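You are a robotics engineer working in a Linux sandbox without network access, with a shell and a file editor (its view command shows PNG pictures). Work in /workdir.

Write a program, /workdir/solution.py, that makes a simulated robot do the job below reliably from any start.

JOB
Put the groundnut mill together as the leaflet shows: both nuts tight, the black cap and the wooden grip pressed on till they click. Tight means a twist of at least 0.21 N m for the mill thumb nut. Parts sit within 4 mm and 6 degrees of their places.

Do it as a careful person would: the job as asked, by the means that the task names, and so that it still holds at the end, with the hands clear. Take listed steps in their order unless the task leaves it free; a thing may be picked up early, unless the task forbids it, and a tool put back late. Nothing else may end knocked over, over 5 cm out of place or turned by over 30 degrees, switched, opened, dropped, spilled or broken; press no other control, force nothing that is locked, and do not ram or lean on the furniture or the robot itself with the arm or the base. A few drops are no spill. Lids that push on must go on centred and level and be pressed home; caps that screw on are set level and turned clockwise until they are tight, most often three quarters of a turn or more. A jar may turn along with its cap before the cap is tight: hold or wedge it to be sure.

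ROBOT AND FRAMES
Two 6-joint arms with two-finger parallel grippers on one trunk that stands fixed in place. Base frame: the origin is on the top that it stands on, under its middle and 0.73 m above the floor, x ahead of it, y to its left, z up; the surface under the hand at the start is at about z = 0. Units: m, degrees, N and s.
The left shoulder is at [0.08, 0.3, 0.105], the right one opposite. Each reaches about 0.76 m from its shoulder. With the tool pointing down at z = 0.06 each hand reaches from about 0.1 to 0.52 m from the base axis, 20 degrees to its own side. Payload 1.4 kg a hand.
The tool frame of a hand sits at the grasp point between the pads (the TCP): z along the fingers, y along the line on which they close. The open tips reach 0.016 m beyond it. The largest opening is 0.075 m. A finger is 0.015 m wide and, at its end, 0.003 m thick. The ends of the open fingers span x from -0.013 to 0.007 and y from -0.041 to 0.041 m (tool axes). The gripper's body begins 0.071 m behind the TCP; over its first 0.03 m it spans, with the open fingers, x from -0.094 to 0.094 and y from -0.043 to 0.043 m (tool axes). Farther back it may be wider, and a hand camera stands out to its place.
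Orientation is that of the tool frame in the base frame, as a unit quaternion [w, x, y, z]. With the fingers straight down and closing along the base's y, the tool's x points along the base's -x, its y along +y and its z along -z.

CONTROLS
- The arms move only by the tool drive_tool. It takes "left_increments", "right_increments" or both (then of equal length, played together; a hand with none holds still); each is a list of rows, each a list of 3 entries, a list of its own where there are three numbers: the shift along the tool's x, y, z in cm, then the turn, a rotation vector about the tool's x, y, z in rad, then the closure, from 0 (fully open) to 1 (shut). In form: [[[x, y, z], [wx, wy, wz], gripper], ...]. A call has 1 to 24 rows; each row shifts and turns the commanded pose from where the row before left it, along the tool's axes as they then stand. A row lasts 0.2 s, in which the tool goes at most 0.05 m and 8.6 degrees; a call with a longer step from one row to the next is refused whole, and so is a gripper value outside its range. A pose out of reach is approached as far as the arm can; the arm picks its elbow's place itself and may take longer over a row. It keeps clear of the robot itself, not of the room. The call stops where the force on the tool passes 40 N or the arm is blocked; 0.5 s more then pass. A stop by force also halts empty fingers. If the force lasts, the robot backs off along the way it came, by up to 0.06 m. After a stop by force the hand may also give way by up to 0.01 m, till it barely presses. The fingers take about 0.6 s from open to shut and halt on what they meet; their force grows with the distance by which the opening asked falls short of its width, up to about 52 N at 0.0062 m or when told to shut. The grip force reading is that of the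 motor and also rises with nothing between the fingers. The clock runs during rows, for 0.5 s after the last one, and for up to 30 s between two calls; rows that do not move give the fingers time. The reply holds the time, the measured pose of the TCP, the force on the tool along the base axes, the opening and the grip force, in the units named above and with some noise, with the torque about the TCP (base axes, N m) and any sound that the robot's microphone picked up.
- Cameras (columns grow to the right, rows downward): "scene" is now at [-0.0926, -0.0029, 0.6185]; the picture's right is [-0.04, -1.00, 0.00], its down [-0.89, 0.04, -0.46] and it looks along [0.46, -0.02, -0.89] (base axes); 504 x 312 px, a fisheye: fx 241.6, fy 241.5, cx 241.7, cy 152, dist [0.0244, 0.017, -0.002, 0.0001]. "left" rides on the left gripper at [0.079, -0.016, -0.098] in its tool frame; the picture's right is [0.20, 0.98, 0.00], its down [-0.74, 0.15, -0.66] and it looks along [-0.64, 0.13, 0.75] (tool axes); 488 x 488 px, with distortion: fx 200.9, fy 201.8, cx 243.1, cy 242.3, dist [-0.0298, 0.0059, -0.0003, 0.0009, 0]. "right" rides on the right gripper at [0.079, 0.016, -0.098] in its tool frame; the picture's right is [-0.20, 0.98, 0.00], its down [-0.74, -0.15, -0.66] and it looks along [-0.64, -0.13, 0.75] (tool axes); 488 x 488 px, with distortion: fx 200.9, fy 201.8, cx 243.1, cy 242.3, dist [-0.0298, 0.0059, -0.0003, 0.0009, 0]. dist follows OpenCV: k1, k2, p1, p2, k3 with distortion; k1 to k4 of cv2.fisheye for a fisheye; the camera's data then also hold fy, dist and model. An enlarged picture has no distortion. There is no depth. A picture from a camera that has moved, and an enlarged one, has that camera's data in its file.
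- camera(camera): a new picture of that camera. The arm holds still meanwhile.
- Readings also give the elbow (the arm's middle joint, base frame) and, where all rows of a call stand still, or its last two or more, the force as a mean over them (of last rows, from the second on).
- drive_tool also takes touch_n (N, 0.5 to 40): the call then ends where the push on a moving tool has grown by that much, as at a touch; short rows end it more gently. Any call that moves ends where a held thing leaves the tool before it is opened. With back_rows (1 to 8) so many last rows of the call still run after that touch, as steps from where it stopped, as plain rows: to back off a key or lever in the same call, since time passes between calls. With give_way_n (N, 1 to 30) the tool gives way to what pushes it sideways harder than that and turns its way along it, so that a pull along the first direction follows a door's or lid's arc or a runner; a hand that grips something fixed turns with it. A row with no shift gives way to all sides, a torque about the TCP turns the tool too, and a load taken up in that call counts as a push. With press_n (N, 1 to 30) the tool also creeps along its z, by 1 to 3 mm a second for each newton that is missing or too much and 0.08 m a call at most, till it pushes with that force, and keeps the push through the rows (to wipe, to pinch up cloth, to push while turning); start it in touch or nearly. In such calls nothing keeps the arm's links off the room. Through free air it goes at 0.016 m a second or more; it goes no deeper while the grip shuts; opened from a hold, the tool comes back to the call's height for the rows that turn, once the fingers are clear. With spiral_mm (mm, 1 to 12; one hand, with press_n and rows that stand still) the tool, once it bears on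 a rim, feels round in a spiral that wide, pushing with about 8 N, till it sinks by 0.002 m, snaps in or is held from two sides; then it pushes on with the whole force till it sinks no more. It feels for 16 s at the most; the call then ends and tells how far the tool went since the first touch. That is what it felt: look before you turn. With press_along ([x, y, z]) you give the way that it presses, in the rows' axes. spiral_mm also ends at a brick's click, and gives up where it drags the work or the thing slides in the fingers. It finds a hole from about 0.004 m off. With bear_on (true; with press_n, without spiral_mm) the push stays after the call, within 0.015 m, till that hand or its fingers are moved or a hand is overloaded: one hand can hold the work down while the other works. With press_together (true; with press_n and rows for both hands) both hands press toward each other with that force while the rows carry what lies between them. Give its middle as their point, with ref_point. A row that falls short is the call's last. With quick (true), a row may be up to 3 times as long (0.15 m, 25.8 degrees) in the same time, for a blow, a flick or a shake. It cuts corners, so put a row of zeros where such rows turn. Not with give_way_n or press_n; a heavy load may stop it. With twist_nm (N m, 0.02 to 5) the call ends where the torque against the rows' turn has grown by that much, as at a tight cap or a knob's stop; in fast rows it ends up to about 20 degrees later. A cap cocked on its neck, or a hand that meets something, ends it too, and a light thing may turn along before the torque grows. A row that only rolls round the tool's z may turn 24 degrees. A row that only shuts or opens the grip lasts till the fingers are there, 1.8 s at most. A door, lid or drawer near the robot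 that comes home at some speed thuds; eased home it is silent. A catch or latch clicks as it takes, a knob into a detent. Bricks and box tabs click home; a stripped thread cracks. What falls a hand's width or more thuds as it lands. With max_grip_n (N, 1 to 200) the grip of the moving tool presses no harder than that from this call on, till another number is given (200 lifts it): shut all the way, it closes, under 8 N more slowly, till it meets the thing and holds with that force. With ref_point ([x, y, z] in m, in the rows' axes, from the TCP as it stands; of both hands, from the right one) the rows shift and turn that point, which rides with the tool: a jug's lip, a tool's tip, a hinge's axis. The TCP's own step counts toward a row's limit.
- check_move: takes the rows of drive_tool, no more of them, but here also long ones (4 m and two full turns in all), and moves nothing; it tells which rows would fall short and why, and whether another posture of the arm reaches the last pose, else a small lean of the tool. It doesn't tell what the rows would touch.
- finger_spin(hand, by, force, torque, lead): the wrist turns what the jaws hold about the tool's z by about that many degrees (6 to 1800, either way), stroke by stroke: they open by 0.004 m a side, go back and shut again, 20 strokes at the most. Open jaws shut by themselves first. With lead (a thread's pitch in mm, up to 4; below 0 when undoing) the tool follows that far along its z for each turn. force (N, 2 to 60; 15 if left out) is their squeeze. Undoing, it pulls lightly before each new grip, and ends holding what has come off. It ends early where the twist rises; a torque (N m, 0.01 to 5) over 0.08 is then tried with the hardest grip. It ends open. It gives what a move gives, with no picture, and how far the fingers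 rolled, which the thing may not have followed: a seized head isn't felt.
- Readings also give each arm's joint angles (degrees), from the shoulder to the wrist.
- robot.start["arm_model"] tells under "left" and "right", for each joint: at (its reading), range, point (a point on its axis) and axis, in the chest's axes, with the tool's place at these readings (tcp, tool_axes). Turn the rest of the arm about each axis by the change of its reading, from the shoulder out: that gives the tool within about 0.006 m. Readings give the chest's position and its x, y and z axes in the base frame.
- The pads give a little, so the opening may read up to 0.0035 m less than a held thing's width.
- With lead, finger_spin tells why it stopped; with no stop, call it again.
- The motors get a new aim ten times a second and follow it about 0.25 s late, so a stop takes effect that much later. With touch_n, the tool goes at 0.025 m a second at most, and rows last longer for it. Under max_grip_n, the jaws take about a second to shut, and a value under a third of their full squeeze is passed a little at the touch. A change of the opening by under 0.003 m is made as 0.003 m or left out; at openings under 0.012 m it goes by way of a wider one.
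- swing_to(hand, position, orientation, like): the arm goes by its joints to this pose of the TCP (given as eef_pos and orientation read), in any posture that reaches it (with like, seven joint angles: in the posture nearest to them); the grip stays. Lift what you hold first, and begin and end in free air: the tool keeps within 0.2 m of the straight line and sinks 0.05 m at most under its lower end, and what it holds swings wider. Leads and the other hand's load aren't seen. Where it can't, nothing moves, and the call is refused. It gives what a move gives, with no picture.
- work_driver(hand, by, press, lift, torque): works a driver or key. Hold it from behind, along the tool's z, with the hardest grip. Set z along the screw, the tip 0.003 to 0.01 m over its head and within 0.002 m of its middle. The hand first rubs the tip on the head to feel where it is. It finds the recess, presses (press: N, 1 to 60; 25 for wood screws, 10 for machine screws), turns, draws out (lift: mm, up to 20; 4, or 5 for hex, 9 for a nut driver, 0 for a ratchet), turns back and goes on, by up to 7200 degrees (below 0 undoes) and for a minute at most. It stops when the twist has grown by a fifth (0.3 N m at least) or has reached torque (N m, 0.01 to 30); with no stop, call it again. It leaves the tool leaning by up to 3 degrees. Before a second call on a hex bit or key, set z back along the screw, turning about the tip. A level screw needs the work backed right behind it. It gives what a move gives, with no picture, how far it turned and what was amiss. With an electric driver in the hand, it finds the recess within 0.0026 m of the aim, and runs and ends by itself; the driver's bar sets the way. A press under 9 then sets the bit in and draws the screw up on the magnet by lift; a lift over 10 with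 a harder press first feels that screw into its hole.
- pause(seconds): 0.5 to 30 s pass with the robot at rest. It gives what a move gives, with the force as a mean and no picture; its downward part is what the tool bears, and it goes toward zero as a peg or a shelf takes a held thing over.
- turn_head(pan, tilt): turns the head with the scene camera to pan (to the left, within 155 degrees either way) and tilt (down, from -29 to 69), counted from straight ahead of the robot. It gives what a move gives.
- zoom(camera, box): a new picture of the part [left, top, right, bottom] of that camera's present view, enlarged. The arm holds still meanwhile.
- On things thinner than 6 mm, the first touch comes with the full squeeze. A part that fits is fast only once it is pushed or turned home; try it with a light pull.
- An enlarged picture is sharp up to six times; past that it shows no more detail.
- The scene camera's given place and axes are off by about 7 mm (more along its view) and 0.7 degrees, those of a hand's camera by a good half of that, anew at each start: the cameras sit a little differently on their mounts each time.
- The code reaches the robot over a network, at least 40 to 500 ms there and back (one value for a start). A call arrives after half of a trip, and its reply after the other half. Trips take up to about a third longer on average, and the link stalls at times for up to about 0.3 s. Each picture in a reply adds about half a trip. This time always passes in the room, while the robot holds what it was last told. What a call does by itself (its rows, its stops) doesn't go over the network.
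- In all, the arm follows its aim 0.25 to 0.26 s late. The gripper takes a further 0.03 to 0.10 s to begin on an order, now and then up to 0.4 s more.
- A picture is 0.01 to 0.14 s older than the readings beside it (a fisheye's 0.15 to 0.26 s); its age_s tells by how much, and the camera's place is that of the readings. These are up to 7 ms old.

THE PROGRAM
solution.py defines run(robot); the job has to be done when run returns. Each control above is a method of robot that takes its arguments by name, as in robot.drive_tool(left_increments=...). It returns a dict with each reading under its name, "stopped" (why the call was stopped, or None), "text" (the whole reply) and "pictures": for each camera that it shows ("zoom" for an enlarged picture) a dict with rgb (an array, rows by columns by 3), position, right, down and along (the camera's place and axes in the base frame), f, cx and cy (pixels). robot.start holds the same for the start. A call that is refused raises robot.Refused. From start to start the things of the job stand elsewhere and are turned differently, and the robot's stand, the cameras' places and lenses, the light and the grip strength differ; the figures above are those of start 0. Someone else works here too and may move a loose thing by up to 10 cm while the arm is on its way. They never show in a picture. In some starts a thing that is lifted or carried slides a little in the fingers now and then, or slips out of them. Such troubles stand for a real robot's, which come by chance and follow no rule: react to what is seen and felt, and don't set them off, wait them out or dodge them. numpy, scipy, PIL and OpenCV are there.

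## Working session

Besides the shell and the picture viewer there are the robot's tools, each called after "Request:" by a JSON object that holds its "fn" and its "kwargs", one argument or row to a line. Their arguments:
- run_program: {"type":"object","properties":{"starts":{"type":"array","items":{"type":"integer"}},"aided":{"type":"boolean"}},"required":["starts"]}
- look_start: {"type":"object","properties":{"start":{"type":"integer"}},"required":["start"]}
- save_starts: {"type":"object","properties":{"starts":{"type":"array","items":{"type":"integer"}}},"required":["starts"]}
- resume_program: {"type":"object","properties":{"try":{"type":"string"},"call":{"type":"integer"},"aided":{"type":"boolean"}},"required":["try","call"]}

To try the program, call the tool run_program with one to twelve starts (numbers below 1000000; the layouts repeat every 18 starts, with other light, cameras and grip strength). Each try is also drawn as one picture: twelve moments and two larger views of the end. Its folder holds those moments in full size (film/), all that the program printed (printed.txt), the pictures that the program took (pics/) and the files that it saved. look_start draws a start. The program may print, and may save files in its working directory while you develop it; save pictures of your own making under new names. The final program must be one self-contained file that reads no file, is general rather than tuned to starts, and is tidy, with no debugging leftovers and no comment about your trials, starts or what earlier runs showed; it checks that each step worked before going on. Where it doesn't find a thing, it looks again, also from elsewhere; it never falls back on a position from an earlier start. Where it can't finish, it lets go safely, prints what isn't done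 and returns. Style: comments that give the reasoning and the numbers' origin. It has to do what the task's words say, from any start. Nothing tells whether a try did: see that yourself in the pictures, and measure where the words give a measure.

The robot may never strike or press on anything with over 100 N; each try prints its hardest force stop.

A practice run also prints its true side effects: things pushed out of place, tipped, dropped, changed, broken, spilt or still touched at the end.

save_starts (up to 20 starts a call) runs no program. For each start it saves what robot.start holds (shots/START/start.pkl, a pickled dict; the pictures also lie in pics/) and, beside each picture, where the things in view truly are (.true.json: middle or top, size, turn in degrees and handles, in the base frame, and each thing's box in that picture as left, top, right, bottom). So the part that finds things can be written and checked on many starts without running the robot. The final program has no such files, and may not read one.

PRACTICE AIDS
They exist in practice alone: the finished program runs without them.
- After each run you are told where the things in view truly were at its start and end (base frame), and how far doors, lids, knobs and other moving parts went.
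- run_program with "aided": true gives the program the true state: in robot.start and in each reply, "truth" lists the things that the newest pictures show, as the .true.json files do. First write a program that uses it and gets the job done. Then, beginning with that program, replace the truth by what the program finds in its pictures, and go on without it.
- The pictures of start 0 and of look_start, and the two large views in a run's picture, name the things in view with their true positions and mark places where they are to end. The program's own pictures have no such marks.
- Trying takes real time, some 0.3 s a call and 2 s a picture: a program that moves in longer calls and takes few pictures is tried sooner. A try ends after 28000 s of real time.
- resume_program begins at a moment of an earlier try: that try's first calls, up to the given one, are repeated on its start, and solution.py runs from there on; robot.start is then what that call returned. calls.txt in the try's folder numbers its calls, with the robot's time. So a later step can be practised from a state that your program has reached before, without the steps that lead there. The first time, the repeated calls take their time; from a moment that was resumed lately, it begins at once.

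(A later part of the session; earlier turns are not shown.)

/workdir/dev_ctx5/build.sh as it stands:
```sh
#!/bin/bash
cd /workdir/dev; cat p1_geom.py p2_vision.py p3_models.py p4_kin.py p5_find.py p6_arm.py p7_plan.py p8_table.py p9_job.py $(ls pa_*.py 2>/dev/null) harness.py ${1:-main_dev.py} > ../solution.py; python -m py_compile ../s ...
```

```bash
cd /workdir/dev; cat p9_plan.py pa_handle.py
```

```text
# ----------------------------------------------------------------------------
# Choosing the arm and the grasp with which to move a part.
# ----------------------------------------------------------------------------
class Move:
    """A part goes from `source` to `target` (its poses, each spun about its own axis to
    suit the grasp): onto its seat, which it enters turned by `twist`, or onto the table."""

    def __init__(self, merit, arm, grasp, source, target, twist=0.0, seat=None):
        self.merit, self.arm, self.grasp = merit, arm, grasp
        self.source, self.target, self.twist, self.seat = source, target, twist, seat

    def at(self, height, twist=0.0):
        """The part's pose over its target."""
        return shifted(self.target @ upright((0, 0, 0), twist), (height - self.target[2, 3]) * UP)


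def approach(name, grasp, T):
    """The offset from which the hand goes straight to its grasp on a part at T."""
    tool = T @ grasp.tool
    if name == "spindle" and T[2, 2] > 0.9:
        return -0.045 * tool[:3, 2]
    if grasp.slanted is not None:
        return 0.045 * T[:3, :3] @ grasp.slanted
    near = carry(T, KINDS[name].skin)
    near = near[np.linalg.norm((near - tool[:3, 3])[:, :2], axis=1) < 0.03]
    return UP * (near[:, 2].max() - tool[2, 3] + 0.035)


ENOUGH = 0.08  # the least merit with which a move is tried


def best_pair(picks, puts, grasps):
    """The grasp that serves best at both ends of a move, and its merit (None if none serves)."""
    both = np.minimum(picks, puts)
    merits = np.where(both > ENOUGH, both - [g.cost for g in grasps], -np.inf)
    i = int(np.argmax(merits + 0.2 * (picks + puts)))
    return i, merits[i] if both[i] > ENOUGH else None


class Planner(Table):
    def pick_merits(self, space, arm, name, T, grasps):
        """For each grasp, how well the arm can take the part from T, and in which spin."""
        spun = alike(KINDS[name], T)
        tools = spun[None] @ np.array([g.tool for g in grasps])[:, None]
        ways = np.zeros(tools.shape[:2] + (4, 3))
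        for i, grasp in enumerate(grasps):
            way = T[:3, :3].T @ approach(name, grasp, T)
            ways[i] = np.array([0, 0.6, 1.3, 0])[:, None] * ((spun[:, :3, :3] @ way)[:, None] if T[2, 2] > 0.9
                                                           else T[:3, :3] @ way)
        ways[..., 3, 2] = 0.058
        tools = np.repeat(tools[:, :, None], 4, 2)
        tools[..., :3, 3] += ways
        merits = space.merit(arm, tools, grasps[0].gap).min(2)
        # Of equally good ways, the one with the wrist straightest; the closing line level.
        q = np.nan_to_num(arm.joints(tools[:, :, 0]))
        merits = merits - 0.1 * np.abs(q[..., 5]) - (T[2, 2] < 0.9) * np.abs(tools[:, :, 0, 2, 1]) * (merits > 0) * merits
        return merits.max(1), spun[merits.argmax(1)]

    def seat_merits(self, space, arm, seat, tools, width):
        """For each tool pose on the part, how well the arm can bring it to its seat,
        in which spin, and with which twist."""
        spun = alike(KINDS[seat.name], self.stand @ seat.place)
        heights = np.linspace(seat.top + 9 * MM, seat.release + 4 * MM, 4) - seat.height
        twists, shares = [0.0], [1, 1, 1, 1]
        if seat.name == "bridge":  # above the studs it is free to turn on the spindle
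            twists, shares = np.array([0, -15, 15, -30, 30]) * DEG, [1, 0, 0, 0]
        if seat.name == "crank":  # it goes on as the hexagon stands, and then turns the spindle
            twist = wrap(yaw_of(self.fitted[1].T) - yaw_of(spun[0]), 60 * DEG)
            twists, shares, heights = [twist, twist - np.sign(twist) * 60 * DEG], [1, 1, 0.5, 0], heights[[0, 3, 3, 3]]
        ways = np.array([[[shifted(T @ upright((0, 0, 0), twist * share), z * UP) for share, z in zip(shares, heights)]
                          for twist in twists] for T in spun])
        paths = ways @ tools[:, None, None, None]
        roll = np.nan_to_num(arm.joints(paths[..., -1, :, :]))[..., 5]
        merits = space.merit(arm, paths, width + 8 * MM).min(-1) - 0.1 * np.abs(roll) - 0.2 * np.abs(twists)
        spin, twist = np.divmod(merits.reshape(len(tools), -1).argmax(1), len(twists))
        return merits.max((1, 2)), spun[spin], np.array(twists)[twist]

    def space_at(self, arm, part, step):
        """The free space as it will be when the given step begins."""
        earlier = SEATS[len(self.fitted):step]
        return self.space(arm, [part] + [p for seat in earlier for p in self.named(seat.name)],
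                          [Part(seat.name, self.stand @ seat.place) for seat in earlier])

    def seat_ways(self, part, step):
        """For each arm: the space at that step, the grasps with which it can seat the part, and how."""
        grasps, ways = np.array(grasps_for(part.name)), []
        for arm in self.arms:
            space = self.space_at(arm, part, step)
            merits, targets, twists = self.seat_merits(space, arm, SEATS[step], np.array([g.tool for g in grasps]),
                                                       max(g.width for g in grasps))
            able = merits > ENOUGH
            if able.any():
                ways.append((arm, space, grasps[able], merits[able], targets[able], twists[able]))
        return ways

    def direct_move(self, part, T, step, ways):
        """The best way to take a part from T straight to its seat, or None."""
        moves = []
        for arm, space, grasps, puts, targets, twists in ways:
            picks, sources = self.pick_merits(space, arm, part.name, T, grasps)
            i, merit = best_pair(picks, puts, grasps)
            if merit is not None:
                moves.append(Move(merit, arm, grasps[i], sources[i], targets[i], twists[i], SEATS[step]))
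        return max(moves, key=lambda move: move.merit, default=None)

    def free_spots(self, part, rest):
        """Poses on clear table in the head's sight, those in easy reach of both arms first."""
        spots = grid((0.14, -0.28), (0.5, min(self.left_edge - 0.08, 0.4)), 0.03)
        things = np.vstack([carry(self.stand, STAND_SKIN), self.clutter]
                           + [carry(p.T, p.kind.skin) for p in self.loose if p is not part])
        room = cKDTree(things * [1, 1, 0]).query(spots)[0] - np.linalg.norm(
            (carry(rest, part.kind.corners) - carry(rest, part.kind.middle))[:, :2], axis=1).max() * (
            0.6 if part.name in ("crank", "bridge") else 1)
        eye = self.head.eye[:3, 3]
        seen = np.isinf(first_hit(self.scene(part), eye, unit(spots - eye)))
        worth = np.minimum(room, 0.05) - 0.1 * np.linalg.norm(spots - [0.3, 0, 0], axis=1)
        chosen = []
        for spot in spots[np.argsort(-worth)][((room > 0.012) & seen)[np.argsort(-worth)]]:
            if all(length(spot - other) > 0.05 for other in chosen):
                chosen.append(spot)
        period = part.kind.period if rest[2, 2] ** 2 > 0.9 else 2 * np.pi
        rest, tree = shifted(rest, -carry(rest, part.kind.middle) * [1, 1, 0]), cKDTree(things * [1, 1, 0])
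        poses = [upright(spot, yaw) @ rest for spot in chosen for yaw in np.arange(0, period + 1e-6, 30 * DEG)]
        return [T for T in poses if tree.query(carry(T, part.kind.skin) * [1, 1, 0])[0].min() > 0.012]

    def staging_move(self, part, step, ways):
        """The best way to set a part down where it can go on to its seat from, or None."""
        grasps, starts, best = np.array(grasps_for(part.name)), [], None
        for arm in self.arms:
            space = self.space(arm, [part])
            picks, sources = self.pick_merits(space, arm, part.name, part.T, grasps)
            able = np.argsort(-picks + [g.cost for g in grasps])[:min(np.sum(picks > ENOUGH), 40)]
            if len(able):
                starts.append((arm, space, grasps[able], picks[able], sources[able]))
        for tried, T in enumerate(self.free_spots(part, rests_of(part.name)[0])):
            if not starts or best and best.merit > 0.9 - 0.01 * tried:
                break
            onward = self.direct_move(part, T, step, ways)
            for arm, space, some, picks, sources in starts * bool(onward):
                puts, targets = self.pick_merits(space, arm, part.name, T, some)
                i, merit = best_pair(picks, puts, some)
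                if merit is not None:
                    merit = min(merit, onward.merit) + 0.2 * (merit + onward.merit)
                    if best is None or merit > best.merit:
                        best = Move(merit, arm, some[i], sources[i], targets[i])
        return best

    def choose_move(self, part, step):
        ways = self.seat_ways(part, step)
        direct = self.direct_move(part, part.T, step, ways)
        if direct and direct.merit > 0.3:
            return direct
        staging = self.staging_move(part, step, ways)
        if staging and (direct is None or staging.merit > 0.6):
            return staging
        if direct is None:
            raise Trouble(f"no arm can bring the {part.name} from where it lies")
        return direct

    def best_pick(self, part, step):
        """The best way to take hold of a part where it is, when the given step begins."""
        grasps, moves = grasps_for(part.name), []
        for arm in self.arms:
            picks, sources = self.pick_merits(self.space_at(arm, part, step), arm, part.name, part.T, grasps)
            i = best_pair(picks, picks, grasps)[0]
            moves.append(Move(picks[i], arm, grasps[i], sources[i], sources[i]))
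        return max(moves, key=lambda move: move.merit)

    def early_move(self):
        """A part that the growing mill would put out of reach, and a move that fetches it now (else None)."""
        for step in range(len(self.fitted) + 1, len(SEATS)):
            for part in self.named(SEATS[step].name):
                part.reach = part.reach or self.best_pick(part, step).merit
                if part.reach < 0.25 and self.best_pick(part, 0).merit > max(part.reach, ENOUGH) + 0.05:
                    move = self.staging_move(part, step, self.seat_ways(part, step))
                    if move:
                        return part, move
        return None


# ----------------------------------------------------------------------------
# Taking a part up, and putting it on its peg or on the table.
# ----------------------------------------------------------------------------
class Fitter(Planner):
    def take_hold(self, part, move):
        """Brings the hand to a part in stages, each aimed by a picture, and closes it."""
        arm, grasp = move.arm, move.grasp
        self.bring_out(arm)
        part.T = move.source
        way = approach(part.name, grasp, part.T)
        self.travel(arm, shifted(part.T @ grasp.tool, 1.3 * way), grasp.gap)
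        self.sight(arm, part, rough=True)
        arm.settle(shifted(part.T @ grasp.tool, 0.75 * way), within=2 * MM)
        self.sight(arm, part)
        stopped = arm.line(shifted(part.T @ grasp.tool, 2 * MM * UP), touch_n=25)
        if stopped:
            raise Trouble(f"the fingers did not get to the {part.name}: {stopped}")
        self.sight(arm, part)
        arm.settle(part.T @ grasp.tool, within=1 * MM)
        hold = Hold(arm, part, grasp, inverse(arm.tool) @ part.T)
        arm.set_gap(0)
        if hold.empty:
            raise Trouble(f"the fingers closed to {arm.opening / MM:.0f} mm on the {part.name}")
        hold.T[1, 3] -= hold.point(grasp.point)[1]  # closing has centred it
        self.hold = hold

    def take(self, part, move):
        self.take_hold(part, move)
        stopped = move.arm.line(shifted(move.arm.tool, 0.058 * UP))
        self.see_hold()
        if stopped:
            raise Trouble(f"the {part.name} could not be lifted: {stopped}")

    def sight(self, arm, part, rough=False):
        """Corrects the arm's readings, and the part's turn, by how the hand's camera sees
        the part. The spindle is too slim for that; its holder serves instead."""
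        mark = self.named("holder")[0] if part.name == "spindle" and part.T[2, 2] > 0.9 else part
        kind, reach = mark.kind, 0.032 if rough else 0.008  # in a new posture a hand is up to 25 mm off
        view = arm.look(around(np.vstack([carry(p.T, p.kind.corners) for p in (mark, part)]), reach))
        lean = 1.0 if kind.size > 0.025 else 0.5 if rough else 0.2  # a small part shows too little of its tilt
        spread, guess, found = (0.4 * reach, np.array([lean, lean, 4]) * DEG), arm.tool, []
        for lean_by, yaw in [(0, 0), (-3, 0), (3, 0)] + [(0, a) for a in (-10, 10) if kind.period or mark.T[2, 2] < 0.9]:
            arm.is_at(turned_about(guess, lean_by * DEG * guess[:3, 1], mark.middle))
            view.eye = arm.tool @ arm.mount
            T, support = locate(view, kind.solids, turned_about(mark.T, yaw * DEG * UP, mark.middle),
                                self.scene(mark) + [arm.hand()], spread, reach, wide=rough)
            found.append((support - 0.05 * bool(found), T, arm.tool))
            if support > 0.55:
                break
        support, T, tool = max(found, key=lambda f: f[0])
        if support < (0.35 if rough else 0.3):
            arm.is_at(guess)
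            self.loose = [p for p in self.loose if p not in (mark, part)]
            raise Trouble(f"the {mark.name} is not where it was")
        # The part rests level, so a tilt in the picture is the hand's.
        tilt, middle = swing(T[:3, :3] @ mark.T[2, :3], UP), carry(T, kind.middle)
        arm.is_at(shifted(turned_about(tool, tilt, middle), mark.middle - middle))
        arm.learn(6 * MM, 4 * DEG)
        if kind.period or mark.T[2, 2] < 0.9:
            mark.T = turned_about(mark.T, UP * turn_of(T @ inverse(mark.T))[2], mark.middle)
        if mark is not part:
            view.eye = arm.tool @ arm.mount
            self.see_lean(view, part, [arm.hand()])

    def see_lean(self, view, spindle, others, upright_at=None):
        """Measures how the spindle leans in its bore. Its hexagon, whose turn is not known, is left out."""
        others = others + self.scene(spindle) + [(spindle.kind.solids[2:], spindle.T)]
        spindle.T = fit([view], spindle.kind.solids[:2], spindle.T, others,
                        (0.3 * MM, [0.8 * DEG, 0.8 * DEG, 1e-3]), upright_at, 3 * MM, np.array([0, 0, 0.015]))[0]

    def see_hold(self, view=None):
        """Measures how the part sits in the fingers."""
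        hold = self.hold
        arm, kind, T, pivot = hold.arm, hold.part.kind, hold.T, hold.grasp.point
        if hold.empty:
            raise Trouble(f"the {kind.name} has slipped out of the fingers")
        view = view or arm.look(around(carry(hold.pose, kind.corners), 6 * MM))
        eye, view.eye = view.eye, arm.mount
        fingers = [(hand_solids(arm.opening), np.eye(4))]
        spread = (np.array([1.5, 0.7, 1.5]) * MM, np.array([2, 3, 2]) * DEG)
        seen, support, _ = fit([view], kind.solids, T, fingers, spread, reach=2.5 * MM, pivot=pivot)
        if support < 0.45:  # it has slid between the pads, or turned on them
            turns = [(0, a, 0) for a in (0, -6, 6, -12, 12, -20, 20, -30, 30)]
            turns += [a * T[:3, :3] @ unit(np.cross(pivot, UP)) for a in (-16, -8, 8, 16) if kind.name == "hopper"]
            starts = sorted((slide_to_edges(view, kind.solids, turned_about(T, np.multiply(by, DEG), hold.point(pivot)),
                                            fingers, 0.012) for by in turns), key=lambda start: -start[1])
            spread = (np.array([8, 1, 8]) * MM, np.array([5, 20, 5]) * DEG)
            for start, _ in starts[:3]:
                other = fit([view], kind.solids, start, fingers, spread, T, 3 * MM, pivot)
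                if other[1] > support + 0.08:
                    seen, support, _ = other
        if not kind.period:  # a round part's spin does not show
            seen = pose(seen[:3, 3], turn(swing(T[:3, 2], seen[:3, 2])) @ T[:3, :3])
        hold.T, view.eye = seen, eye

    def put_down(self, target):
        """Sets the held part on the table."""
        hold, arm = self.hold, self.hold.arm
        self.travel(arm, hold.tool_for(shifted(target, 0.035 * UP)))
        self.see_hold()
        arm.settle(hold.tool_for(shifted(target, 0.02 * UP)), within=3 * MM)
        arm.line(hold.tool_for(shifted(target, -3 * MM * UP)), 0.025, touch_n=20)
        self.see_hold()
        arm.set_gap(hold.grasp.gap)
        hold.part.T, hold.part.reach, self.hold = target, 1.0, None
        arm.line(shifted(arm.tool, approach(hold.part.name, hold.grasp, target)))

    # ---- putting on

    def see_peg(self, view, seat):
        """How far the top of the peg that takes a part is from where it should be. Seen in
        the same picture as the part, it makes up for what the bearings are off as well."""
        others = [self.hold.arm.hand()] + self.load()
        if seat.name == "nut":
            stud = STAND[6 if seat.place[0, 3] > 0 else 4]
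            others += [([s for s in STAND if s is not stud], self.stand)] + self.scene()[1:]
            return (fit([view], [stud], self.stand, others, (np.array([1.5, 1.5, 0.7]) * MM, 1e-3))[0] - self.stand)[:3, 3]
        if seat.name == "grip":
            crank, pin = self.fitted[CRANK], [PIN * MM, 0, 0.041]
            crank.T = max((fit([view], crank.kind.solids, start, self.scene(crank) + others,
                               (0.8 * MM, np.array([1, 1, 4]) * DEG), self.stand @ DROOPING, pivot=np.zeros(3))
                           for start in (crank.T, self.stand @ DROOPING)), key=lambda f: f[1])[0]
            return carry(crank.T, pin) - carry(self.stand @ SEATS[CRANK].place, pin)
        spindle = self.fitted[SPINDLE]
        self.see_lean(view, spindle, others, upright(self.stand[:3, 3] + SEATS[SPINDLE].height * UP, yaw_of(spindle.T)))
        return carry(spindle.T, [0, 0, 0.187]) - self.stand[:3, 3] - TIP * MM * UP

    def observe(self, seat=None):
        """One picture tells where the held part is over the stand, or over the peg of a seat. Returns its pose."""
        arm = self.hold.arm
        view = self.get_bearings(arm)
        self.see_hold(view)
        if seat:
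            arm.is_at(shifted(arm.tool, -self.see_peg(view, seat)))
        return self.hold.pose

    def line_up(self, goal, mouths, peg):
        """Brings the held part to a pose, by eye, above all its points `mouths`.
        The arm scatters by most of a millimetre from one move to the next."""
        hold = self.hold
        for attempt in range(6):
            T = self.observe(peg)
            miss = np.linalg.norm((carry(goal, mouths) - carry(T, mouths)) * [1, 1, 0.5], axis=1).max()
            if miss < (1.3 + 0.2 * attempt + 0.2 * (len(mouths) - 1)) * MM and angle_between(T[:3, 2], UP) < 1.5 * DEG:
                return
            hold.arm.settle(hold.tool_for(goal), hold.point(mouths.mean(0)))

    def pass_gate(self, goal, mouths, peg):
        """Starts the held part on a peg; `goal` is its pose as the two just meet. A nudge too
        short to build up a harmful force tries the way, and a picture tells whether it has sunk."""
        arm = self.hold.arm
        for x, y in ((0, 0), (0, 0), (1, 0), (-1, 0), (0, 1), (0, -1)):
            self.line_up(shifted(goal, np.array([1.5 * x, 1.5 * y, 3]) * MM), mouths, peg)
            point, down = self.hold.point(mouths.mean(0)), 0
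            for depth in (11 * MM, 4 * MM):
                arm.nudge(point, -depth * UP, 3)
                down, sunk = down + depth, goal[2, 3] - self.observe(peg)[2, 3]
                if sunk > 3.5 * MM:
                    return
                if sunk < 1 * MM:
                    break
            arm.nudge(point, down * UP, 2)
        raise Trouble(f"the {self.hold.part.name} does not go on")

    def start_on(self, move):
        """Takes the held part to the mill and through its gates."""
        hold, arm, seat = self.hold, move.arm, move.seat
        self.bring_out(arm)
        self.travel(arm, hold.tool_for(move.at(seat.top + 15 * MM, move.twist)))
        for height, mouths in seat.gates:
            twist = move.twist if height == seat.top else 0.0
            if self.observe()[2, 3] - height > 0.025:
                arm.line(hold.tool_for(move.at(height + 6 * MM, twist)), touch_n=15)
            else:
                arm.settle(hold.tool_for(move.at(height + 4 * MM, twist)), hold.point(mouths.mean(0)))
            self.pass_gate(move.at(height, twist), mouths, seat if len(mouths) == 1 and height > 0.1 else None)

    def lower(self, goal, tries=4):
        """Lowers the held part along its peg. Returns whether it has got to the goal.
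        Where it binds, it is lifted a little and straightened first."""
        hold = self.hold
        for attempt in range(tries):
            if attempt:
                hold.arm.line(hold.tool_for(shifted(goal, (short + 2 * MM) * UP)))
                self.observe()
            hold.arm.line(hold.tool_for(goal), 0.025, touch_n=12 + 4 * attempt)
            short = self.observe()[2, 3] - goal[2, 3]
            if short < 3.5 * MM:
                return True
        return False

    def let_go(self, move):
        """Opens the hand, lifts it clear of the mill and goes to where it sees the whole of it."""
        arm, seat, grasp, part = move.arm, move.seat, self.hold.grasp, self.hold.part
        roomy = self.space(arm).clearance(arm, arm.q[None], grasp.gap)[0] > 5 * MM
        arm.set_gap(grasp.gap if roomy else grasp.width + 10 * MM)
        part.T, self.hold = move.at(seat.height), None
        if part in self.loose:
            self.loose.remove(part)
            self.fitted.append(part)
        arm.line(shifted(arm.tool, UP * (seat.top + 0.012 - seat.release)))

    def rise_of(self, arm, part, highest):
        """Measures how far above its seat a part has come to rest, up to `highest`."""
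        self.vantage(arm, 0.02)
        view = self.get_bearings(arm, also=[(part.kind.solids, shifted(part.T, highest * UP))])
        others = self.scene(part) + [arm.hand()]
        fits = [fit([view], part.kind.solids, shifted(part.T, rise * UP), others, ([2 * MM, 2 * MM, 4 * MM], 1 * DEG),
                    reach=3 * MM, pivot=np.zeros(3)) for rise in np.arange(0, highest + 0.006, 0.006)]
        # A part that was felt to go down has to show clearly that it has not.
        T = max(fits, key=lambda f: f[1] + 0.1 * (f is fits[0]))[0]
        return T[2, 3] - part.T[2, 3]

    def back_off(self):
        """Takes each hand into free air: straight up, or if it is empty and that is better, backwards."""
        for arm in self.arms:
            load, space, paths = self.load_points(arm), self.space(arm), []
            if load is None and arm.gap < arm.opening + MM:
                arm.set_gap(arm.opening + 12 * MM)
            for way in [UP] + [-arm.tool[:3, 2]] * (load is None):
                path = arm.joints([shifted(arm.tool, far * way) for far in np.arange(0, 0.2, 0.01)])
                path = path[:max(np.argmin(np.r_[arm.linkage.slack(path), -1] > 0), 1)]
                room = space.clearance(arm, path, arm.opening, load)
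                count = np.argmax(room > 0.012) + 1 if room.max() > 0.012 else len(path)
                paths.append((np.minimum(room[:count] - 0.004, 0).sum() + min(room.max(), 0.012), path[1:count]))
            path = max(paths, key=lambda p: p[0])[1]
            if len(path):
                arm.follow(path)
```

```bash
cd /workdir/dev; cat pb_job.py harness.py main_dev.py build.sh
```

```text
# ----------------------------------------------------------------------------
# The job: the leaflet's steps, with the nuts, the crank, the cap and the grip.
# ----------------------------------------------------------------------------
PITCH = 1.25 * MM  # of the M8 studs
SWIVEL = 7 * DEG  # a row's turn
ON_PIN = pose((PIN * MM, 0, 15.3 * MM))  # where the grip rests on the crank until it is pressed


class Assembler(Fitter):
    def begin(self):
        """Folds the arms away, sets the hands' cameras right and surveys the table."""
        for arm in self.arms:
            self.travel(arm, pose([0.33, arm.tool[1, 3], 0.3], hand_axes(0, 50 * DEG)))
            self.park(arm)
            arm.find_mount()
        self.robot.turn_head(pan=8, tilt=54)
        self.head = View(self.robot.camera(camera="scene")["pictures"]["scene"])
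        self.survey()

    def persist(self, action, *details, tries=6):
        """Tries an action until it works, getting the hands free after each mishap."""
        for attempt in range(tries):
            try:
                return action(*details)
            except Trouble as trouble:
                print("Mishap:", trouble)
                self.forget_lost_part()
                self.back_off()
                if attempt == tries - 1:
                    raise

    def forget_lost_part(self):
        if self.hold and self.hold.empty:
            self.loose, self.hold = [p for p in self.loose if p is not self.hold.part], None

    def do_step(self, step):
        seat = SEATS[step]
        self.persist(self.fetch_early)
        self.persist(self.bring, step, tries=8)
        self.persist(self.check_seated, step, tries=3)
        if seat.name == "nut":
            self.persist(self.tighten, self.fitted[step], seat, tries=3)
        if seat.name == "collar":
            self.persist(self.see_hexagon, tries=3)
        if seat.name == "grip":
            self.persist(self.squeeze, tries=4)
        while seat.name in ("cap", "grip") and "pop" in self.sounds:
            self.sounds.clear()
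            self.persist(self.reseat, CAP, tries=3)

    def fetch_early(self):
        if self.hold:
            self.resume_move()
        for part, self.move in iter(self.early_move, None):
            self.failures = 0
            self.take(part, self.move)
            self.resume_move()

    def bring(self, step):
        """Brings a part to its seat, by way of the table if no one grasp serves at both ends."""
        name = SEATS[step].name
        while len(self.fitted) == step:
            if self.hold:
                self.resume_move()
                continue
            if not self.named(name):
                self.survey()
            if not self.named(name):
                raise Trouble(f"the {name} does not show")
            part = self.named(name)[0]
            self.move, self.failures = self.choose_move(part, step), 0
            self.take(part, self.move)

    def resume_move(self):
        """Ends the move of the held part. If that keeps failing, it is put back to be taken anew."""
        move, self.failures = self.move, self.failures + 1
        if self.failures > 2 and self.hold.part.name != "spindle":
            self.put_down(move.source)
        elif move.seat:
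            self.start_on(move)
            self.send_home(move)
        else:
            self.put_down(move.target)

    def send_home(self, move):
        seat = move.seat
        if seat.name == "crank":
            self.engage(move)
        elif not self.lower(move.at(seat.release)):
            raise Trouble(f"the {seat.name} binds on its way down")
        if seat.name == "cap":
            self.press()
        self.let_go(move)

    def check_seated(self, step):
        part, seat = self.fitted[step], SEATS[step]
        rise = self.rise_of(self.arm_out(), part, seat.release - seat.height + 0.006)
        if rise > (11 if seat.name == "nut" else 4) * MM:  # a nut rests 7.5 mm up, where its thread begins
            self.reseat(step, rise)
            raise Trouble(f"the {seat.name} had stuck {rise / MM:.0f} mm above its place")

    def arm_out(self):
        return max(self.arms, key=lambda arm: np.abs(arm.q - PARK).max())

    def reseat(self, step, rise=0.0):
        """Takes hold of a part that is on its peg but not home, and sends it home."""
        part, seat = self.fitted[step], SEATS[step]
        part.T = shifted(self.stand @ seat.place, rise * UP)
        move = self.best_pick(part, 0)
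        move.seat = seat
        if move.merit < ENOUGH:
            raise Trouble(f"no hand gets at the {seat.name} on the mill")
        self.take_hold(part, move)
        try:
            self.observe()
            self.send_home(move)
        finally:
            if self.hold:
                self.let_go(move)

    # ---- the nuts

    def widest_swivel(self, nut):
        """The arm and the tool poses, a row apart and clockwise, with which the nut
        can be turned farthest in one stroke. No arm can point straight down this high
        up, so the tilted hand swivels round the stud, where finger_spin would roll it."""
        best = None, []
        for arm in self.arms:
            space = self.space(arm, [nut])
            ahead = np.arctan2(*(nut.T[:2, 3] - arm.linkage.base[:2])[::-1])
            spun = np.array([upright(nut.T[:3, 3], ahead + a) for a in np.arange(17, -18, -1) * SWIVEL])
            for tilt in (30, 24, 18, 12):
                tools = spun @ Grasp((0, 0, 13), 0, tilt, 29.2, depth=7).tool
                able = space.merit(arm, lifted(tools, [0, 8 * MM, 35 * MM]), 0.044).min(1) > 0.15
                runs = np.split(np.arange(len(tools)), np.flatnonzero(np.diff(able)) + 1)
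                run = max((run for run in runs if able[run[0]]), key=len, default=[])[:19]
                if len(run) > len(best[1]):
                    best = arm, tools[run]
        if len(best[1]) < 8:
            raise Trouble("no arm has room to turn the nut")
        return best

    def tighten(self, nut, seat):
        """Screws a nut down, stroke by stroke, and then twists it tight."""
        arm, tools = self.widest_swivel(nut)
        self.bring_out(arm)
        rise, at, gap = self.rise_of(arm, nut, 8 * MM), len(tools) // 2, 0.044
        self.travel(arm, shifted(tools[at], (rise + 0.03) * UP), gap)
        for above in (0.012, 0.0):
            self.get_bearings(arm)
            arm.settle(shifted(tools[at], (rise + above) * UP))
        self.get_bearings(arm)
        sag, firm, turned = arm.sag, 0, 0.0
        while firm < 3:
            if turned > 2 * np.pi * 10:  # six turns take it down
                raise Trouble("the nut does not get tight")
            path = lifted(tools, [rise])[:, 0]
            arm.through(path[at::-1], gap=gap, sag=sag)
            arm.settle(path[0], within=1.5 * MM)
            sag = arm.sag
            if firm:
                # The arm overruns a stop and then pulls the nut back, so the last twists are slow.
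                path = [turned_about(path[0], -a * UP, nut.T[:3, 3]) for a in np.arange(0, 45, 2) * DEG]
            stopped = arm.through(path[1:], gap=0, twist_nm=0.45 if firm else 0.25)
            angle = -turn_of(arm.tool @ inverse(tools[0]))[2]
            at, turned = int(np.clip(round(angle / SWIVEL), 0, len(tools) - 1)), turned + max(angle, SWIVEL)
            rise = max(rise - PITCH * angle / (2 * np.pi), 0)
            # It is tight when two slow twists running are stopped, the second almost at once.
            firm = 0 if not stopped else firm + 1 if firm < 2 or angle < 12 * DEG else firm
        arm.set_gap(gap)
        arm.line(shifted(arm.tool, 0.04 * UP))
        if self.rise_of(arm, nut, 8 * MM) > 3 * MM:
            raise Trouble("the nut is hard to turn before it is down")

    # ---- the crank

    def see_hexagon(self):
        """Measures how the spindle's hexagon is turned."""
        arm, spindle = self.arm_out(), self.fitted[SPINDLE]
        view = arm.look(around(carry(spindle.T, [[0, 0, 0.175]]), 0.016))
        others = self.scene(spindle) + [arm.hand()]
        fits = [fit([view], spindle.kind.solids[1:], upright(spindle.T[:3, 3], yaw), others,
                    (1.5 * MM, np.array([0.2, 0.2, 4]) * DEG), reach=1.5 * MM) for yaw in np.arange(0, 60, 5) * DEG]
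        spindle.T = upright(spindle.T[:3, 3], yaw_of(max(fits, key=lambda f: f[1])[0]))

    def engage(self, move):
        """Lowers the crank over the hexagon and turns it, spindle and all, to its place."""
        hold, arm, height = self.hold, move.arm, move.seat.release
        for more in np.array([0, 12, -12, 24, -24, 36, -36]) * DEG * -np.sign(move.twist):
            twist = move.twist + more
            if more:
                arm.line(hold.tool_for(move.at(TIP * MM - 7 * MM, twist)))
                self.observe()
            if self.lower(move.at(height, twist), tries=1):
                break
            arm.nudge(hold.point(), 6 * MM * UP)
        else:
            raise Trouble("the crank does not go over the hexagon")
        for attempt in range(4):
            arm.through([hold.tool_for(move.at(height, twist * share))
                         for share in np.linspace(1, 0, int(abs(twist) / (4 * DEG)) + 2)[1:]])
            twist = wrap(yaw_of(self.observe()) - yaw_of(move.target))
            if abs(twist) < 1.5 * DEG:
                break

    # ---- the cap and the grip

    def press(self):
        """Presses the held cap down until it snaps home, and takes the force off again.
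        The arm stops itself at 40 N; a steeper rise carries it a little past that."""
        arm, point, relaxed = self.hold.arm, self.hold.point(), self.hold.arm.aim
        self.sounds.clear()
        for pace in (1, 2, 3):
            for _ in range(15 // pace):
                if arm.nudge(point, -2 * MM * pace * UP, 2, force=3.5 * pace) or "snap" in self.sounds:
                    break
            arm.send(np.linspace(arm.aim, relaxed, 5))
            if "snap" in self.sounds:
                return
            self.observe()
        raise Trouble("the cap does not click")

    def best_clamp(self):
        """The arm, and the tool's pose on the crank, with one open finger under the crank's end and the
        other over the grip. Coming along the crank is best: a chance touch then does not turn it."""
        crank = self.fitted[CRANK]
        clamps = [Grasp((PIN, 0, 35.6), 180 + h, 90, 71, depth=10, slant=s, cost=abs(h) / 100)
                  for h in range(-80, 81, 10) for s in (-90, 90)]
        tools = np.array([[crank.T @ c.tool @ pose((0, 0, -back)) for back in (0.008, 0.03, 0.06)] for c in clamps])
        merits = np.array([self.space(arm, [crank, self.fitted[GRIP]]).merit(arm, tools, WIDEST).min(1)
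                           for arm in self.arms])
        if merits.max() < ENOUGH:
            raise Trouble("no hand gets round the crank and its grip")
        merits = np.where(merits >= ENOUGH, np.minimum(merits, 0.4) - [c.cost for c in clamps], -np.inf)
        arm, clamp = np.unravel_index(np.argmax(merits), merits.shape)
        return self.arms[arm], clamps[clamp].tool

    def see_handle(self, arm):
        """Measures how the crank with its grip is turned and droops. Returns the crank's pose."""
        crank, grip = self.fitted[CRANK], self.fitted[GRIP]
        handle = crank.kind.solids + [Placed(grip.kind.solids, ON_PIN)]
        self.get_bearings(arm)
        view = arm.look(around(carry(crank.T @ ON_PIN, grip.kind.corners), 0.02))
        T, support = max((locate(view, handle, turned_about(crank.T, a * DEG * UP, crank.T[:3, 3]),
                                 self.scene(crank, grip) + [arm.hand()], (2 * MM, np.array([1, 1, 3]) * DEG),
                                 6 * MM, np.zeros(3)) for a in (0, -6, 6)), key=lambda f: f[1])
        if support < 0.38:
            raise Trouble("the crank and its grip do not show")
        crank.T, grip.T = T, T @ ON_PIN
        return T

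    def squeeze(self):
        """Presses the grip home between the jaws. Pushing down on it instead would make
        the crank a lever that prises off the cap. The two just fit into the open jaws."""
        self.fitted[CRANK].T = self.stand @ DROOPING
        arm, clamp = self.best_clamp()
        tips = np.array([3, 0, 16]) * MM
        self.bring_out(arm)
        self.travel(arm, self.stand @ DROOPING @ clamp @ pose((0, 0, -0.06)), WIDEST)
        for back in (0.04, 0.028):
            arm.settle(self.see_handle(arm) @ clamp @ pose((0, 0, -back)), tips)
        for attempt in range(12):
            miss, forward = carry(self.see_handle(arm) @ clamp, tips) - carry(arm.tool, tips), arm.tool[:3, 2]
            ahead = miss @ forward
            if length(miss) < 2.5 * MM:
                break
            # With under 2 mm to spare above and below, the jaws go on only while they are at the right height.
            going = min(ahead, 10 * MM) if abs(miss @ arm.tool[:3, 1]) < 1.2 * MM or ahead < 12 * MM else 0
            arm.nudge(tips, miss + (going - ahead) * forward, 2)
        else:
            raise Trouble("the jaws do not get round the crank and its grip")
        heard = len(self.sounds)
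        for attempt in range(3):
            if "snap" not in self.sounds[heard:]:
                arm.set_gap(WIDEST)
                arm.set_gap(0)
        # While it is held, the crank is set straight along the bridge.
        end = [PIN * MM, 0, 0]
        arm.nudge(tips, (carry(self.stand @ DROOPING, end) - carry(self.see_handle(arm), end)) * [1, 1, 0], 2)
        arm.set_gap(WIDEST)
        arm.nudge(tips, -0.045 * arm.tool[:3, 2], 6)
        if "snap" not in self.sounds[heard:]:
            raise Trouble("the grip does not click")


# ======================= development harness (not in the final file)
import pickle, time, os, sys, traceback
np.set_printoptions(linewidth=200, suppress=True, precision=2)
LOG = open('log.txt', 'w')
def log(*a):
    print(f'[{Count.n}]', *a, file=LOG, flush=True)
class Count:
    n = 0
    last = -1
    arm = None
    truth = []
NAMES = {'bowl': 'paste bowl', 'spindle': 'mill spindle', 'worm': 'feed worm', 'hopper': 'mill hopper', 'bridge': 'bridge bar', 'collar': 'spacer collar', 'crank': 'mill crank', 'nut': 'mill thumb nut', 'cap': 'spindle cap', 'grip': 'crank grip', 'lower burr': 'lower burr', 'upper burr': 'upper burr'}
def true(name):
    return ' '.join(f"{[round(c * 1000) for c in t['centre']]} yaw {t['yaw']:.0f} tilt {t['tilt']}" for t in Count.truth if t['name'] == NAMES[name])
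class Spy:
    def __init__(s, r): s.r = r; s.start = r.start; s.Refused = r.Refused
    def __getattr__(s, k):
        f = getattr(s.r, k)
        def g(**kw):
            out = f(**kw); Count.n += 1
            if out.get('truth'):
                tr = out['truth']; Count.truth = tr['things'] if isinstance(tr, dict) else tr
            if k == 'drive_tool':
                h = 'left' if 'left_increments' in kw else 'right'
                extra = [l for l in out['text'].split('\n') if not l.startswith(('stops so far', 'left_', 'right_', 'time_s', 'chest', 'head pan', 'left joints', 'right joints'))]
                log('   drive', h[0], len(kw[h + '_increments']), {a: b for a, b in kw.items() if 'incr' not in a} or '', np.array(out[h + '_eef_pos']) * 1000,
                    'F', np.round(out[h + '_wrist_force']).astype(int), 'M', np.array(out[h + '_wrist_torque']), 'o %.1f' % (out[h + '_opening'] * 1000), 'g %.0f' % out[h + '_grip_force'], (out['stopped'] or '').split(';')[0][15:], ' '.join(extra).split('stopped in row')[0][:200])
            return out
        return g
def overlay(view, scene, others=()):
    im = view.rgb.copy()
    for i, (s, T) in enumerate(scene):
        p, a = visible_edges(view, s, T, [x for j, x in enumerate(scene) if j != i] + list(others), 7)
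        for u in (view.project(p) if len(p) else []): cv2.circle(im, tuple(np.round(u * 16).astype(int)), 12, (0, 255, 0), -1, cv2.LINE_AA, 4)
    return im
DUMP = open('views.pkl', 'wb')
def report(who, view, solids, T, sup, P, others, pivot):
    m = hull_of(solids).mean(0) if pivot is None else pivot
    name = next((k for k, v in KINDS.items() if v.solids is solids), 'stand' if solids[0] is STAND[0] else 'peg')
    log('   ', who, name, 'sup %.2f' % sup, 'd', (carry(T, m) - carry(P, m)) * 1000, 'r', turn_of(T @ inverse(P)) / DEG)
    cv2.imwrite(f'f{Count.n:04d}_{who}_{name.replace(" ", "")}.jpg', overlay(view, [(solids, T)], others)[..., ::-1])
    nm = lambda s: next((k for k, v in KINDS.items() if v.solids is s), None) or ('stand' if s[0] is STAND[0] else 'spindle' if len(s) < 3 else (abs(s[1].top[0, 1]) + 0.0006) * 2)
    pickle.dump(dict(n=Count.n, who=who, name=name, png=cv2.imencode('.png', view.rgb)[1], focal=view.focal, centre=view.centre, eye=view.eye, T=T, sup=sup, P=P, arm=Count.arm,
                     others=[(nm(s), X) for s, X in others], truth=Count.truth), DUMP); DUMP.flush()
def caller():
    who = sys._getframe(2)
    while who.f_code.co_name.startswith('<'): who = who.f_back
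    return who.f_code.co_name
_fit = fit
def fit(views, solids, T, others=(), spread=(5 * MM, 3 * DEG), prior=None, reach=4 * MM, pivot=None):
    out = _fit(views, solids, T, others, spread, prior, reach, pivot)
    if caller() not in ('judged', 'find_stand', 'locate', 'get_bearings', 'rise_of', 'see_hexagon'):
        report(caller(), views[0], solids, out[0], out[1], T if prior is None else prior, others, pivot)
    return out
_locate = locate
def locate(view, solids, T, others, spread, reach, pivot=None, wide=False):
    out = _locate(view, solids, T, others, spread, reach, pivot, wide)
    report(caller(), view, solids, out[0], out[1], T, others, pivot); return out
_travel = Table.travel
def travel(s, arm, goal, gap=None):
    t = time.time(); _travel(s, arm, goal, gap); log('travel', arm.side, 'q', np.round(arm.q / DEG), 't %.1f' % (time.time() - t))
Table.travel = travel
def wrap_method(cls, name, after):
    f = getattr(cls, name)
    def g(s, *a, **k):
        out = f(s, *a, **k); after(s, out, *a); return out
    setattr(cls, name, g)
def _obs(s, T, *a):
    p = s.hold.part
    log('  OBS', p.name, (T[:3, 3] - s.stand[:3, 3]) * 1000, 'lean', T[:2, 2] / DEG, 'yaw %.1f' % (yaw_of(T) / DEG), 'TRUE', true(p.name))
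wrap_method(Fitter, 'observe', _obs)
_take = Fitter.take_hold
def take(s, part, m):
    T = m.source @ m.grasp.tool; Z = m.target @ m.grasp.tool
    f = lambda T: 'head %.0f tilt %.0f' % (np.arctan2(-T[0, 1], T[1, 1]) / DEG, np.arccos(-T[2, 2]) / DEG)
    log('=== TAKE', part.name, m.arm.side, 'merit %.2f' % m.merit, 'at', part.middle * 1000, f(T), '->', f(Z), 'pt', m.grasp.point * 1000, 'twist %.0f' % (m.twist / DEG), 'SEAT' if m.seat else m.target[:2, 3] * 1000); return _take(s, part, m)
Fitter.take_hold = take
wrap_method(Fitter, 'see_peg', lambda s, d, *a: log('  PEG', d * 1000))
wrap_method(Fitter, 'lower', lambda s, ok, goal, *a: log('  LOWERED', ok, '%.1f' % ((s.hold.pose - goal)[2, 3] / MM)))
def _rise(s, r, arm, part, *a):
    log('  RISE', part.name, '%.1f' % (r / MM), 'TRUE', true(part.name))
    cv2.imwrite(f'f{Count.n:04d}_inspect.jpg', overlay(Count.view, [(part.kind.solids, shifted(part.T, r * UP))], s.scene(part))[..., ::-1])
wrap_method(Fitter, 'rise_of', _rise)
wrap_method(Assembler, 'see_handle', lambda s, T, arm: log('  HANDLE', (inverse(arm.tool) @ T @ [PIN * MM, 0, 0.0356, 1])[:3] / MM, turn_of(inverse(s.stand @ SEATS[CRANK].place) @ T) / DEG, true('crank')))
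wrap_method(Assembler, 'see_hexagon', lambda s, o: log('  HEX %.0f' % (yaw_of(s.fitted[1].T) / DEG), true('spindle')))
wrap_method(Assembler, 'widest_swivel', lambda s, o, n: log('SWIVEL', o[0].side, len(o[1]) * 7, '%.0f' % (np.arccos(-o[1][0, 2, 2]) / DEG)))
wrap_method(Arm, 'learn', lambda s, o, *a: log('   learn', s.side, s.offsets / DEG, s.drift * 1000, turn_of(s.bias) / DEG))
def _surv(s, o):
    log('SURVEY', s.stand[:2, 3] * 1000, [(p.name, np.round(p.middle[:2] * 1000).astype(int).tolist()) for p in s.loose])
    log('TRUTH', [(t['name'], [round(c * 1000) for c in t['centre']], t['tilt']) for t in Count.truth])
wrap_method(Table, 'survey', _surv)
def _head(s, v, *a):
    pickle.dump(dict(rgb=v.rgb, focal=v.focal, centre=v.centre, eye=v.eye, truth=Count.truth), open(f'head{Count.n:04d}.pkl', 'wb'))
wrap_method(Table, 'head_view', _head)
_print = print
def print(*a, **k):
    if 'file' not in k and a and str(a[0]).startswith('Mishap'):
        log('TROUBLE', *a[1:]); return _print(Count.n, str(a[1])[:60], end='; ')
    _print(*a, **k)
_look = Arm.look
def look(s, *a):
    Count.view = _look(s, *a); Count.arm = (s.side, s.q.copy(), s.linkage.tool(s.q), s.mount, s.opening); return Count.view
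Arm.look = look
wrap_method(Arm, 'send', lambda s, o, *a: log('   sag', (s.aim - s.q) / DEG, 'q', s.q / DEG))
def pack(job):
    P = lambda p: p and (p.name, p.T)
    arms = [{k: v for k, v in a.__dict__.items() if k not in ('robot', 'linkage', 'reply', 'lens')} for a in job.arms]
    d = {k: v for k, v in job.__dict__.items() if k not in ('robot', 'arms', 'loose', 'fitted', 'hold', 'head', 'move')}
    lens = lambda v: {k: x for k, x in v.__dict__.items() if k not in ('rgb', 'log')}
    return dict(d=d, arms=arms, links=[a.linkage.__dict__ for a in job.arms], lenses=[lens(a.lens) for a in job.arms], loose=[P(p) for p in job.loose], fitted=[P(p) for p in job.fitted], head=lens(job.head), n=Count.n)
def unpack(S, robot, cls):
    def make(c, d):
        o = c.__new__(c); o.__dict__.update(d); return o
    job = make(cls, S['d']); job.robot = robot; job.hold = None; job.sounds = []
    job.arms = [make(Arm, dict(a, robot=robot, sounds=job.sounds, linkage=make(Linkage, k), lens=make(View, l))) for a, k, l in zip(S['arms'], S['links'], S['lenses'])]
    job.loose = [Part(*p) for p in S['loose']]; job.fitted = [Part(*p) for p in S['fitted']]
    job.head = make(View, S['head'])
    for a in job.arms:
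        if not hasattr(a, 'offsets'):
            a.offsets = np.zeros(6); a.sightings = []; a.bias, a.drift = a.at_mill; a.at_mill = None
    Count.n = S['n']; return job
def save(job, tag):
    pickle.dump(pack(job), open(f'state_{tag}.pkl', 'wb')); log('#### saved', tag, 'cpu %.0f' % time.process_time())
def resume(robot, path, cls):
    return unpack(pickle.load(open(path, 'rb')), robot, cls)
def run(robot):
    robot = Spy(robot)
    try:
        job = resume(robot, '/workdir/runs/029_start0/state_12.pkl', Assembler)
        for step in range(len(job.fitted), 13):
            job.do_step(step); save(job, step + 1)
        for arm in job.arms: job.park(arm)
        print('DONE')
    except Exception:
        log(traceback.format_exc()); print(traceback.format_exc()[-300:])
#!/bin/bash
cd /workdir/dev; cat p[1-9]_*.py p[a-b]_*.py harness.py ${1:-main_dev.py} > ../solution.py; python -m py_compile ../solution.py
```

```bash
cd /workdir/dev; cat off.py t36.py s7.py | head -120; ls ../shots; nproc; free -g
```

```text
import pickle,sys,os
os.environ['OMP_NUM_THREADS']='1'
os.chdir('/tmp')
src=open('/workdir/solution.py').read()
exec(src[:src.index('def run(robot)')])
sys.path.insert(0,'/workdir/dev'); from mont import mont
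def log(*a): print(*a)
fit=_fit; locate=_locate
exec(open('/workdir/dev/vw.py').read())
import time
J=unpack(pickle.load(open('/workdir/runs/027_start0/state_10.pkl','rb')),None,Assembler)
d=[d for d in load('027') if d['who']=='hex'][0]
J.arms[0].look=lambda p:mk(d)
J.see_hexagon(J.arms[0])
for step,name in((10,'crank'),(11,'cap'),(12,'grip')):
    t=time.time(); part=J.named(name)[0]; m=J.choose_move(part,step)
    f = lambda T: 'head %.0f tilt %.0f' % (np.arctan2(-T[0, 1], T[1, 1]) / DEG, np.arccos(-T[2, 2]) / DEG)
    print(name,m.arm.side,m.merit,bool(m.seat),f(m.source@m.grasp.tool),f(m.target@m.grasp.tool),m.grasp.point,m.twist/DEG,m.target[:3,3],time.time()-t)
    for arm,sp,g,me,ta,tw in J.seat_ways(part,step): print('   ',arm.side,[(x.point[0]*1000,f(T@x.tool),round(y,2),round(z/DEG)) for x,y,T,z in sorted(zip(g,me,ta,tw),key=lambda e:-e[1])[:5]])
from s4 import *
import time,sys
LYING=pose((0,0,11.8*MM),spins(1,np.array(86.7*DEG)))
def run(n,verbose=True):
    v=View(stitched(load(n)['tiles'])); C=Colours(v); TR=truths(n)
    lo,hi=(0.04,-0.45),(0.68,0.62)
    t0=time.time()
    f=search(v,C,KINDS['plate'],np.eye(4),lo,hi,[]); S=f[0][1]
    spread=(10*MM,[0.7*DEG,0.7*DEG,10*DEG])
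    tries=[slide_to_edges(v,STAND,turned_about(S,UP*a*DEG,S[:3,3]),[],15*MM) for a in range(-12,13,2)]
    T,sup,cov=max((fit([v],STAND,T,[],spread,S,4*MM) for T,_ in sorted(tries,key=lambda t:-t[1])[:3]),key=lambda f:f[1])
    if sup<0.62: print(n,'stand support',sup)
    L=upright([*T[:2,3],0],yaw_of(T)); v.eye=L@inverse(T)@v.eye; S=L
    if verbose: print(n,'stand',np.round([x[0] for x in f],2),S[:3,3].round(3),round(yaw_of(S)/DEG,1),'z',round(T[2,3]*1000,1),round(sup,2),'t',round(time.time()-t0,1))
    known=[(STAND,S)]; out={}
    for name in ['holder','bowl','hopper','crank','bridge','nut','grip','upper burr','lower burr','collar','worm','cap']:
        k=KINDS[name]; t0=time.time()
        f=search(v,C,k,LYING if name=='grip' else np.eye(4),lo,hi,known,count=2 if name=='nut' else 1)
        tr=[t for t in TR if NAMES.get(t['name'])==name] or [t for t in TR if t['name']=='mill spindle']
        s=''
        for sc,T in f[:2 if name=='nut' else 1]:
            c=carry(T,k.middle); e=min((c[:2]-t['centre'][:2] for t in tr),key=length); known.append((k.solids,T))
            if name=='holder': known.append((MODELS['spindle'],upright(T[:3,3]+6*MM*UP)))
            s+=f" err {np.round(e*1000,1)}"+(f" dyaw {wrap(yaw_of(T)-tr[0]['yaw']*DEG,k.period or 2*np.pi)/DEG:.1f}" if k.period or name=='grip' else '')
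            out.setdefault(name,[]).append((sc,length(e),T))
        out[name+'2']=f[2 if name=='nut' else 1][0] if len(f)>(2 if name=='nut' else 1) else 0
        if verbose: print('  ',name.ljust(11),np.round([x[0] for x in f],2),s,'t',round(time.time()-t0,1))
    return out,S,v,known
def job(n): return run(n,False)[:2]
if __name__=='__main__':
    for n in sys.argv[1:]: run(int(n))
    if len(sys.argv)==1:
        import multiprocessing as mp; cv2.setNumThreads(1); R=dict(zip(ALL,mp.Pool(2).map(job,ALL)))
        pickle.dump({n:(r[0],r[1]) for n,r in R.items()},open('layouts.pkl','wb'))
        for k in R[0][0]:
            if k[-1]!='2': print(k.ljust(11),' '.join(f"{min(x[0] for x in R[n][0][k]):.1f}/{R[n][0][k+'2']:.1f}"+('!' if max(x[1] for x in R[n][0][k])>0.035 else '') if k in R[n][0] else '---' for n in ALL))
0
1
10
11
12
13
14
15
16
17
2
3
4
6
7
8
9
2
               total        used        free      shared  buff/cache   available
Mem:               3           0           3           0           0           3
Swap:              0           0           0
```

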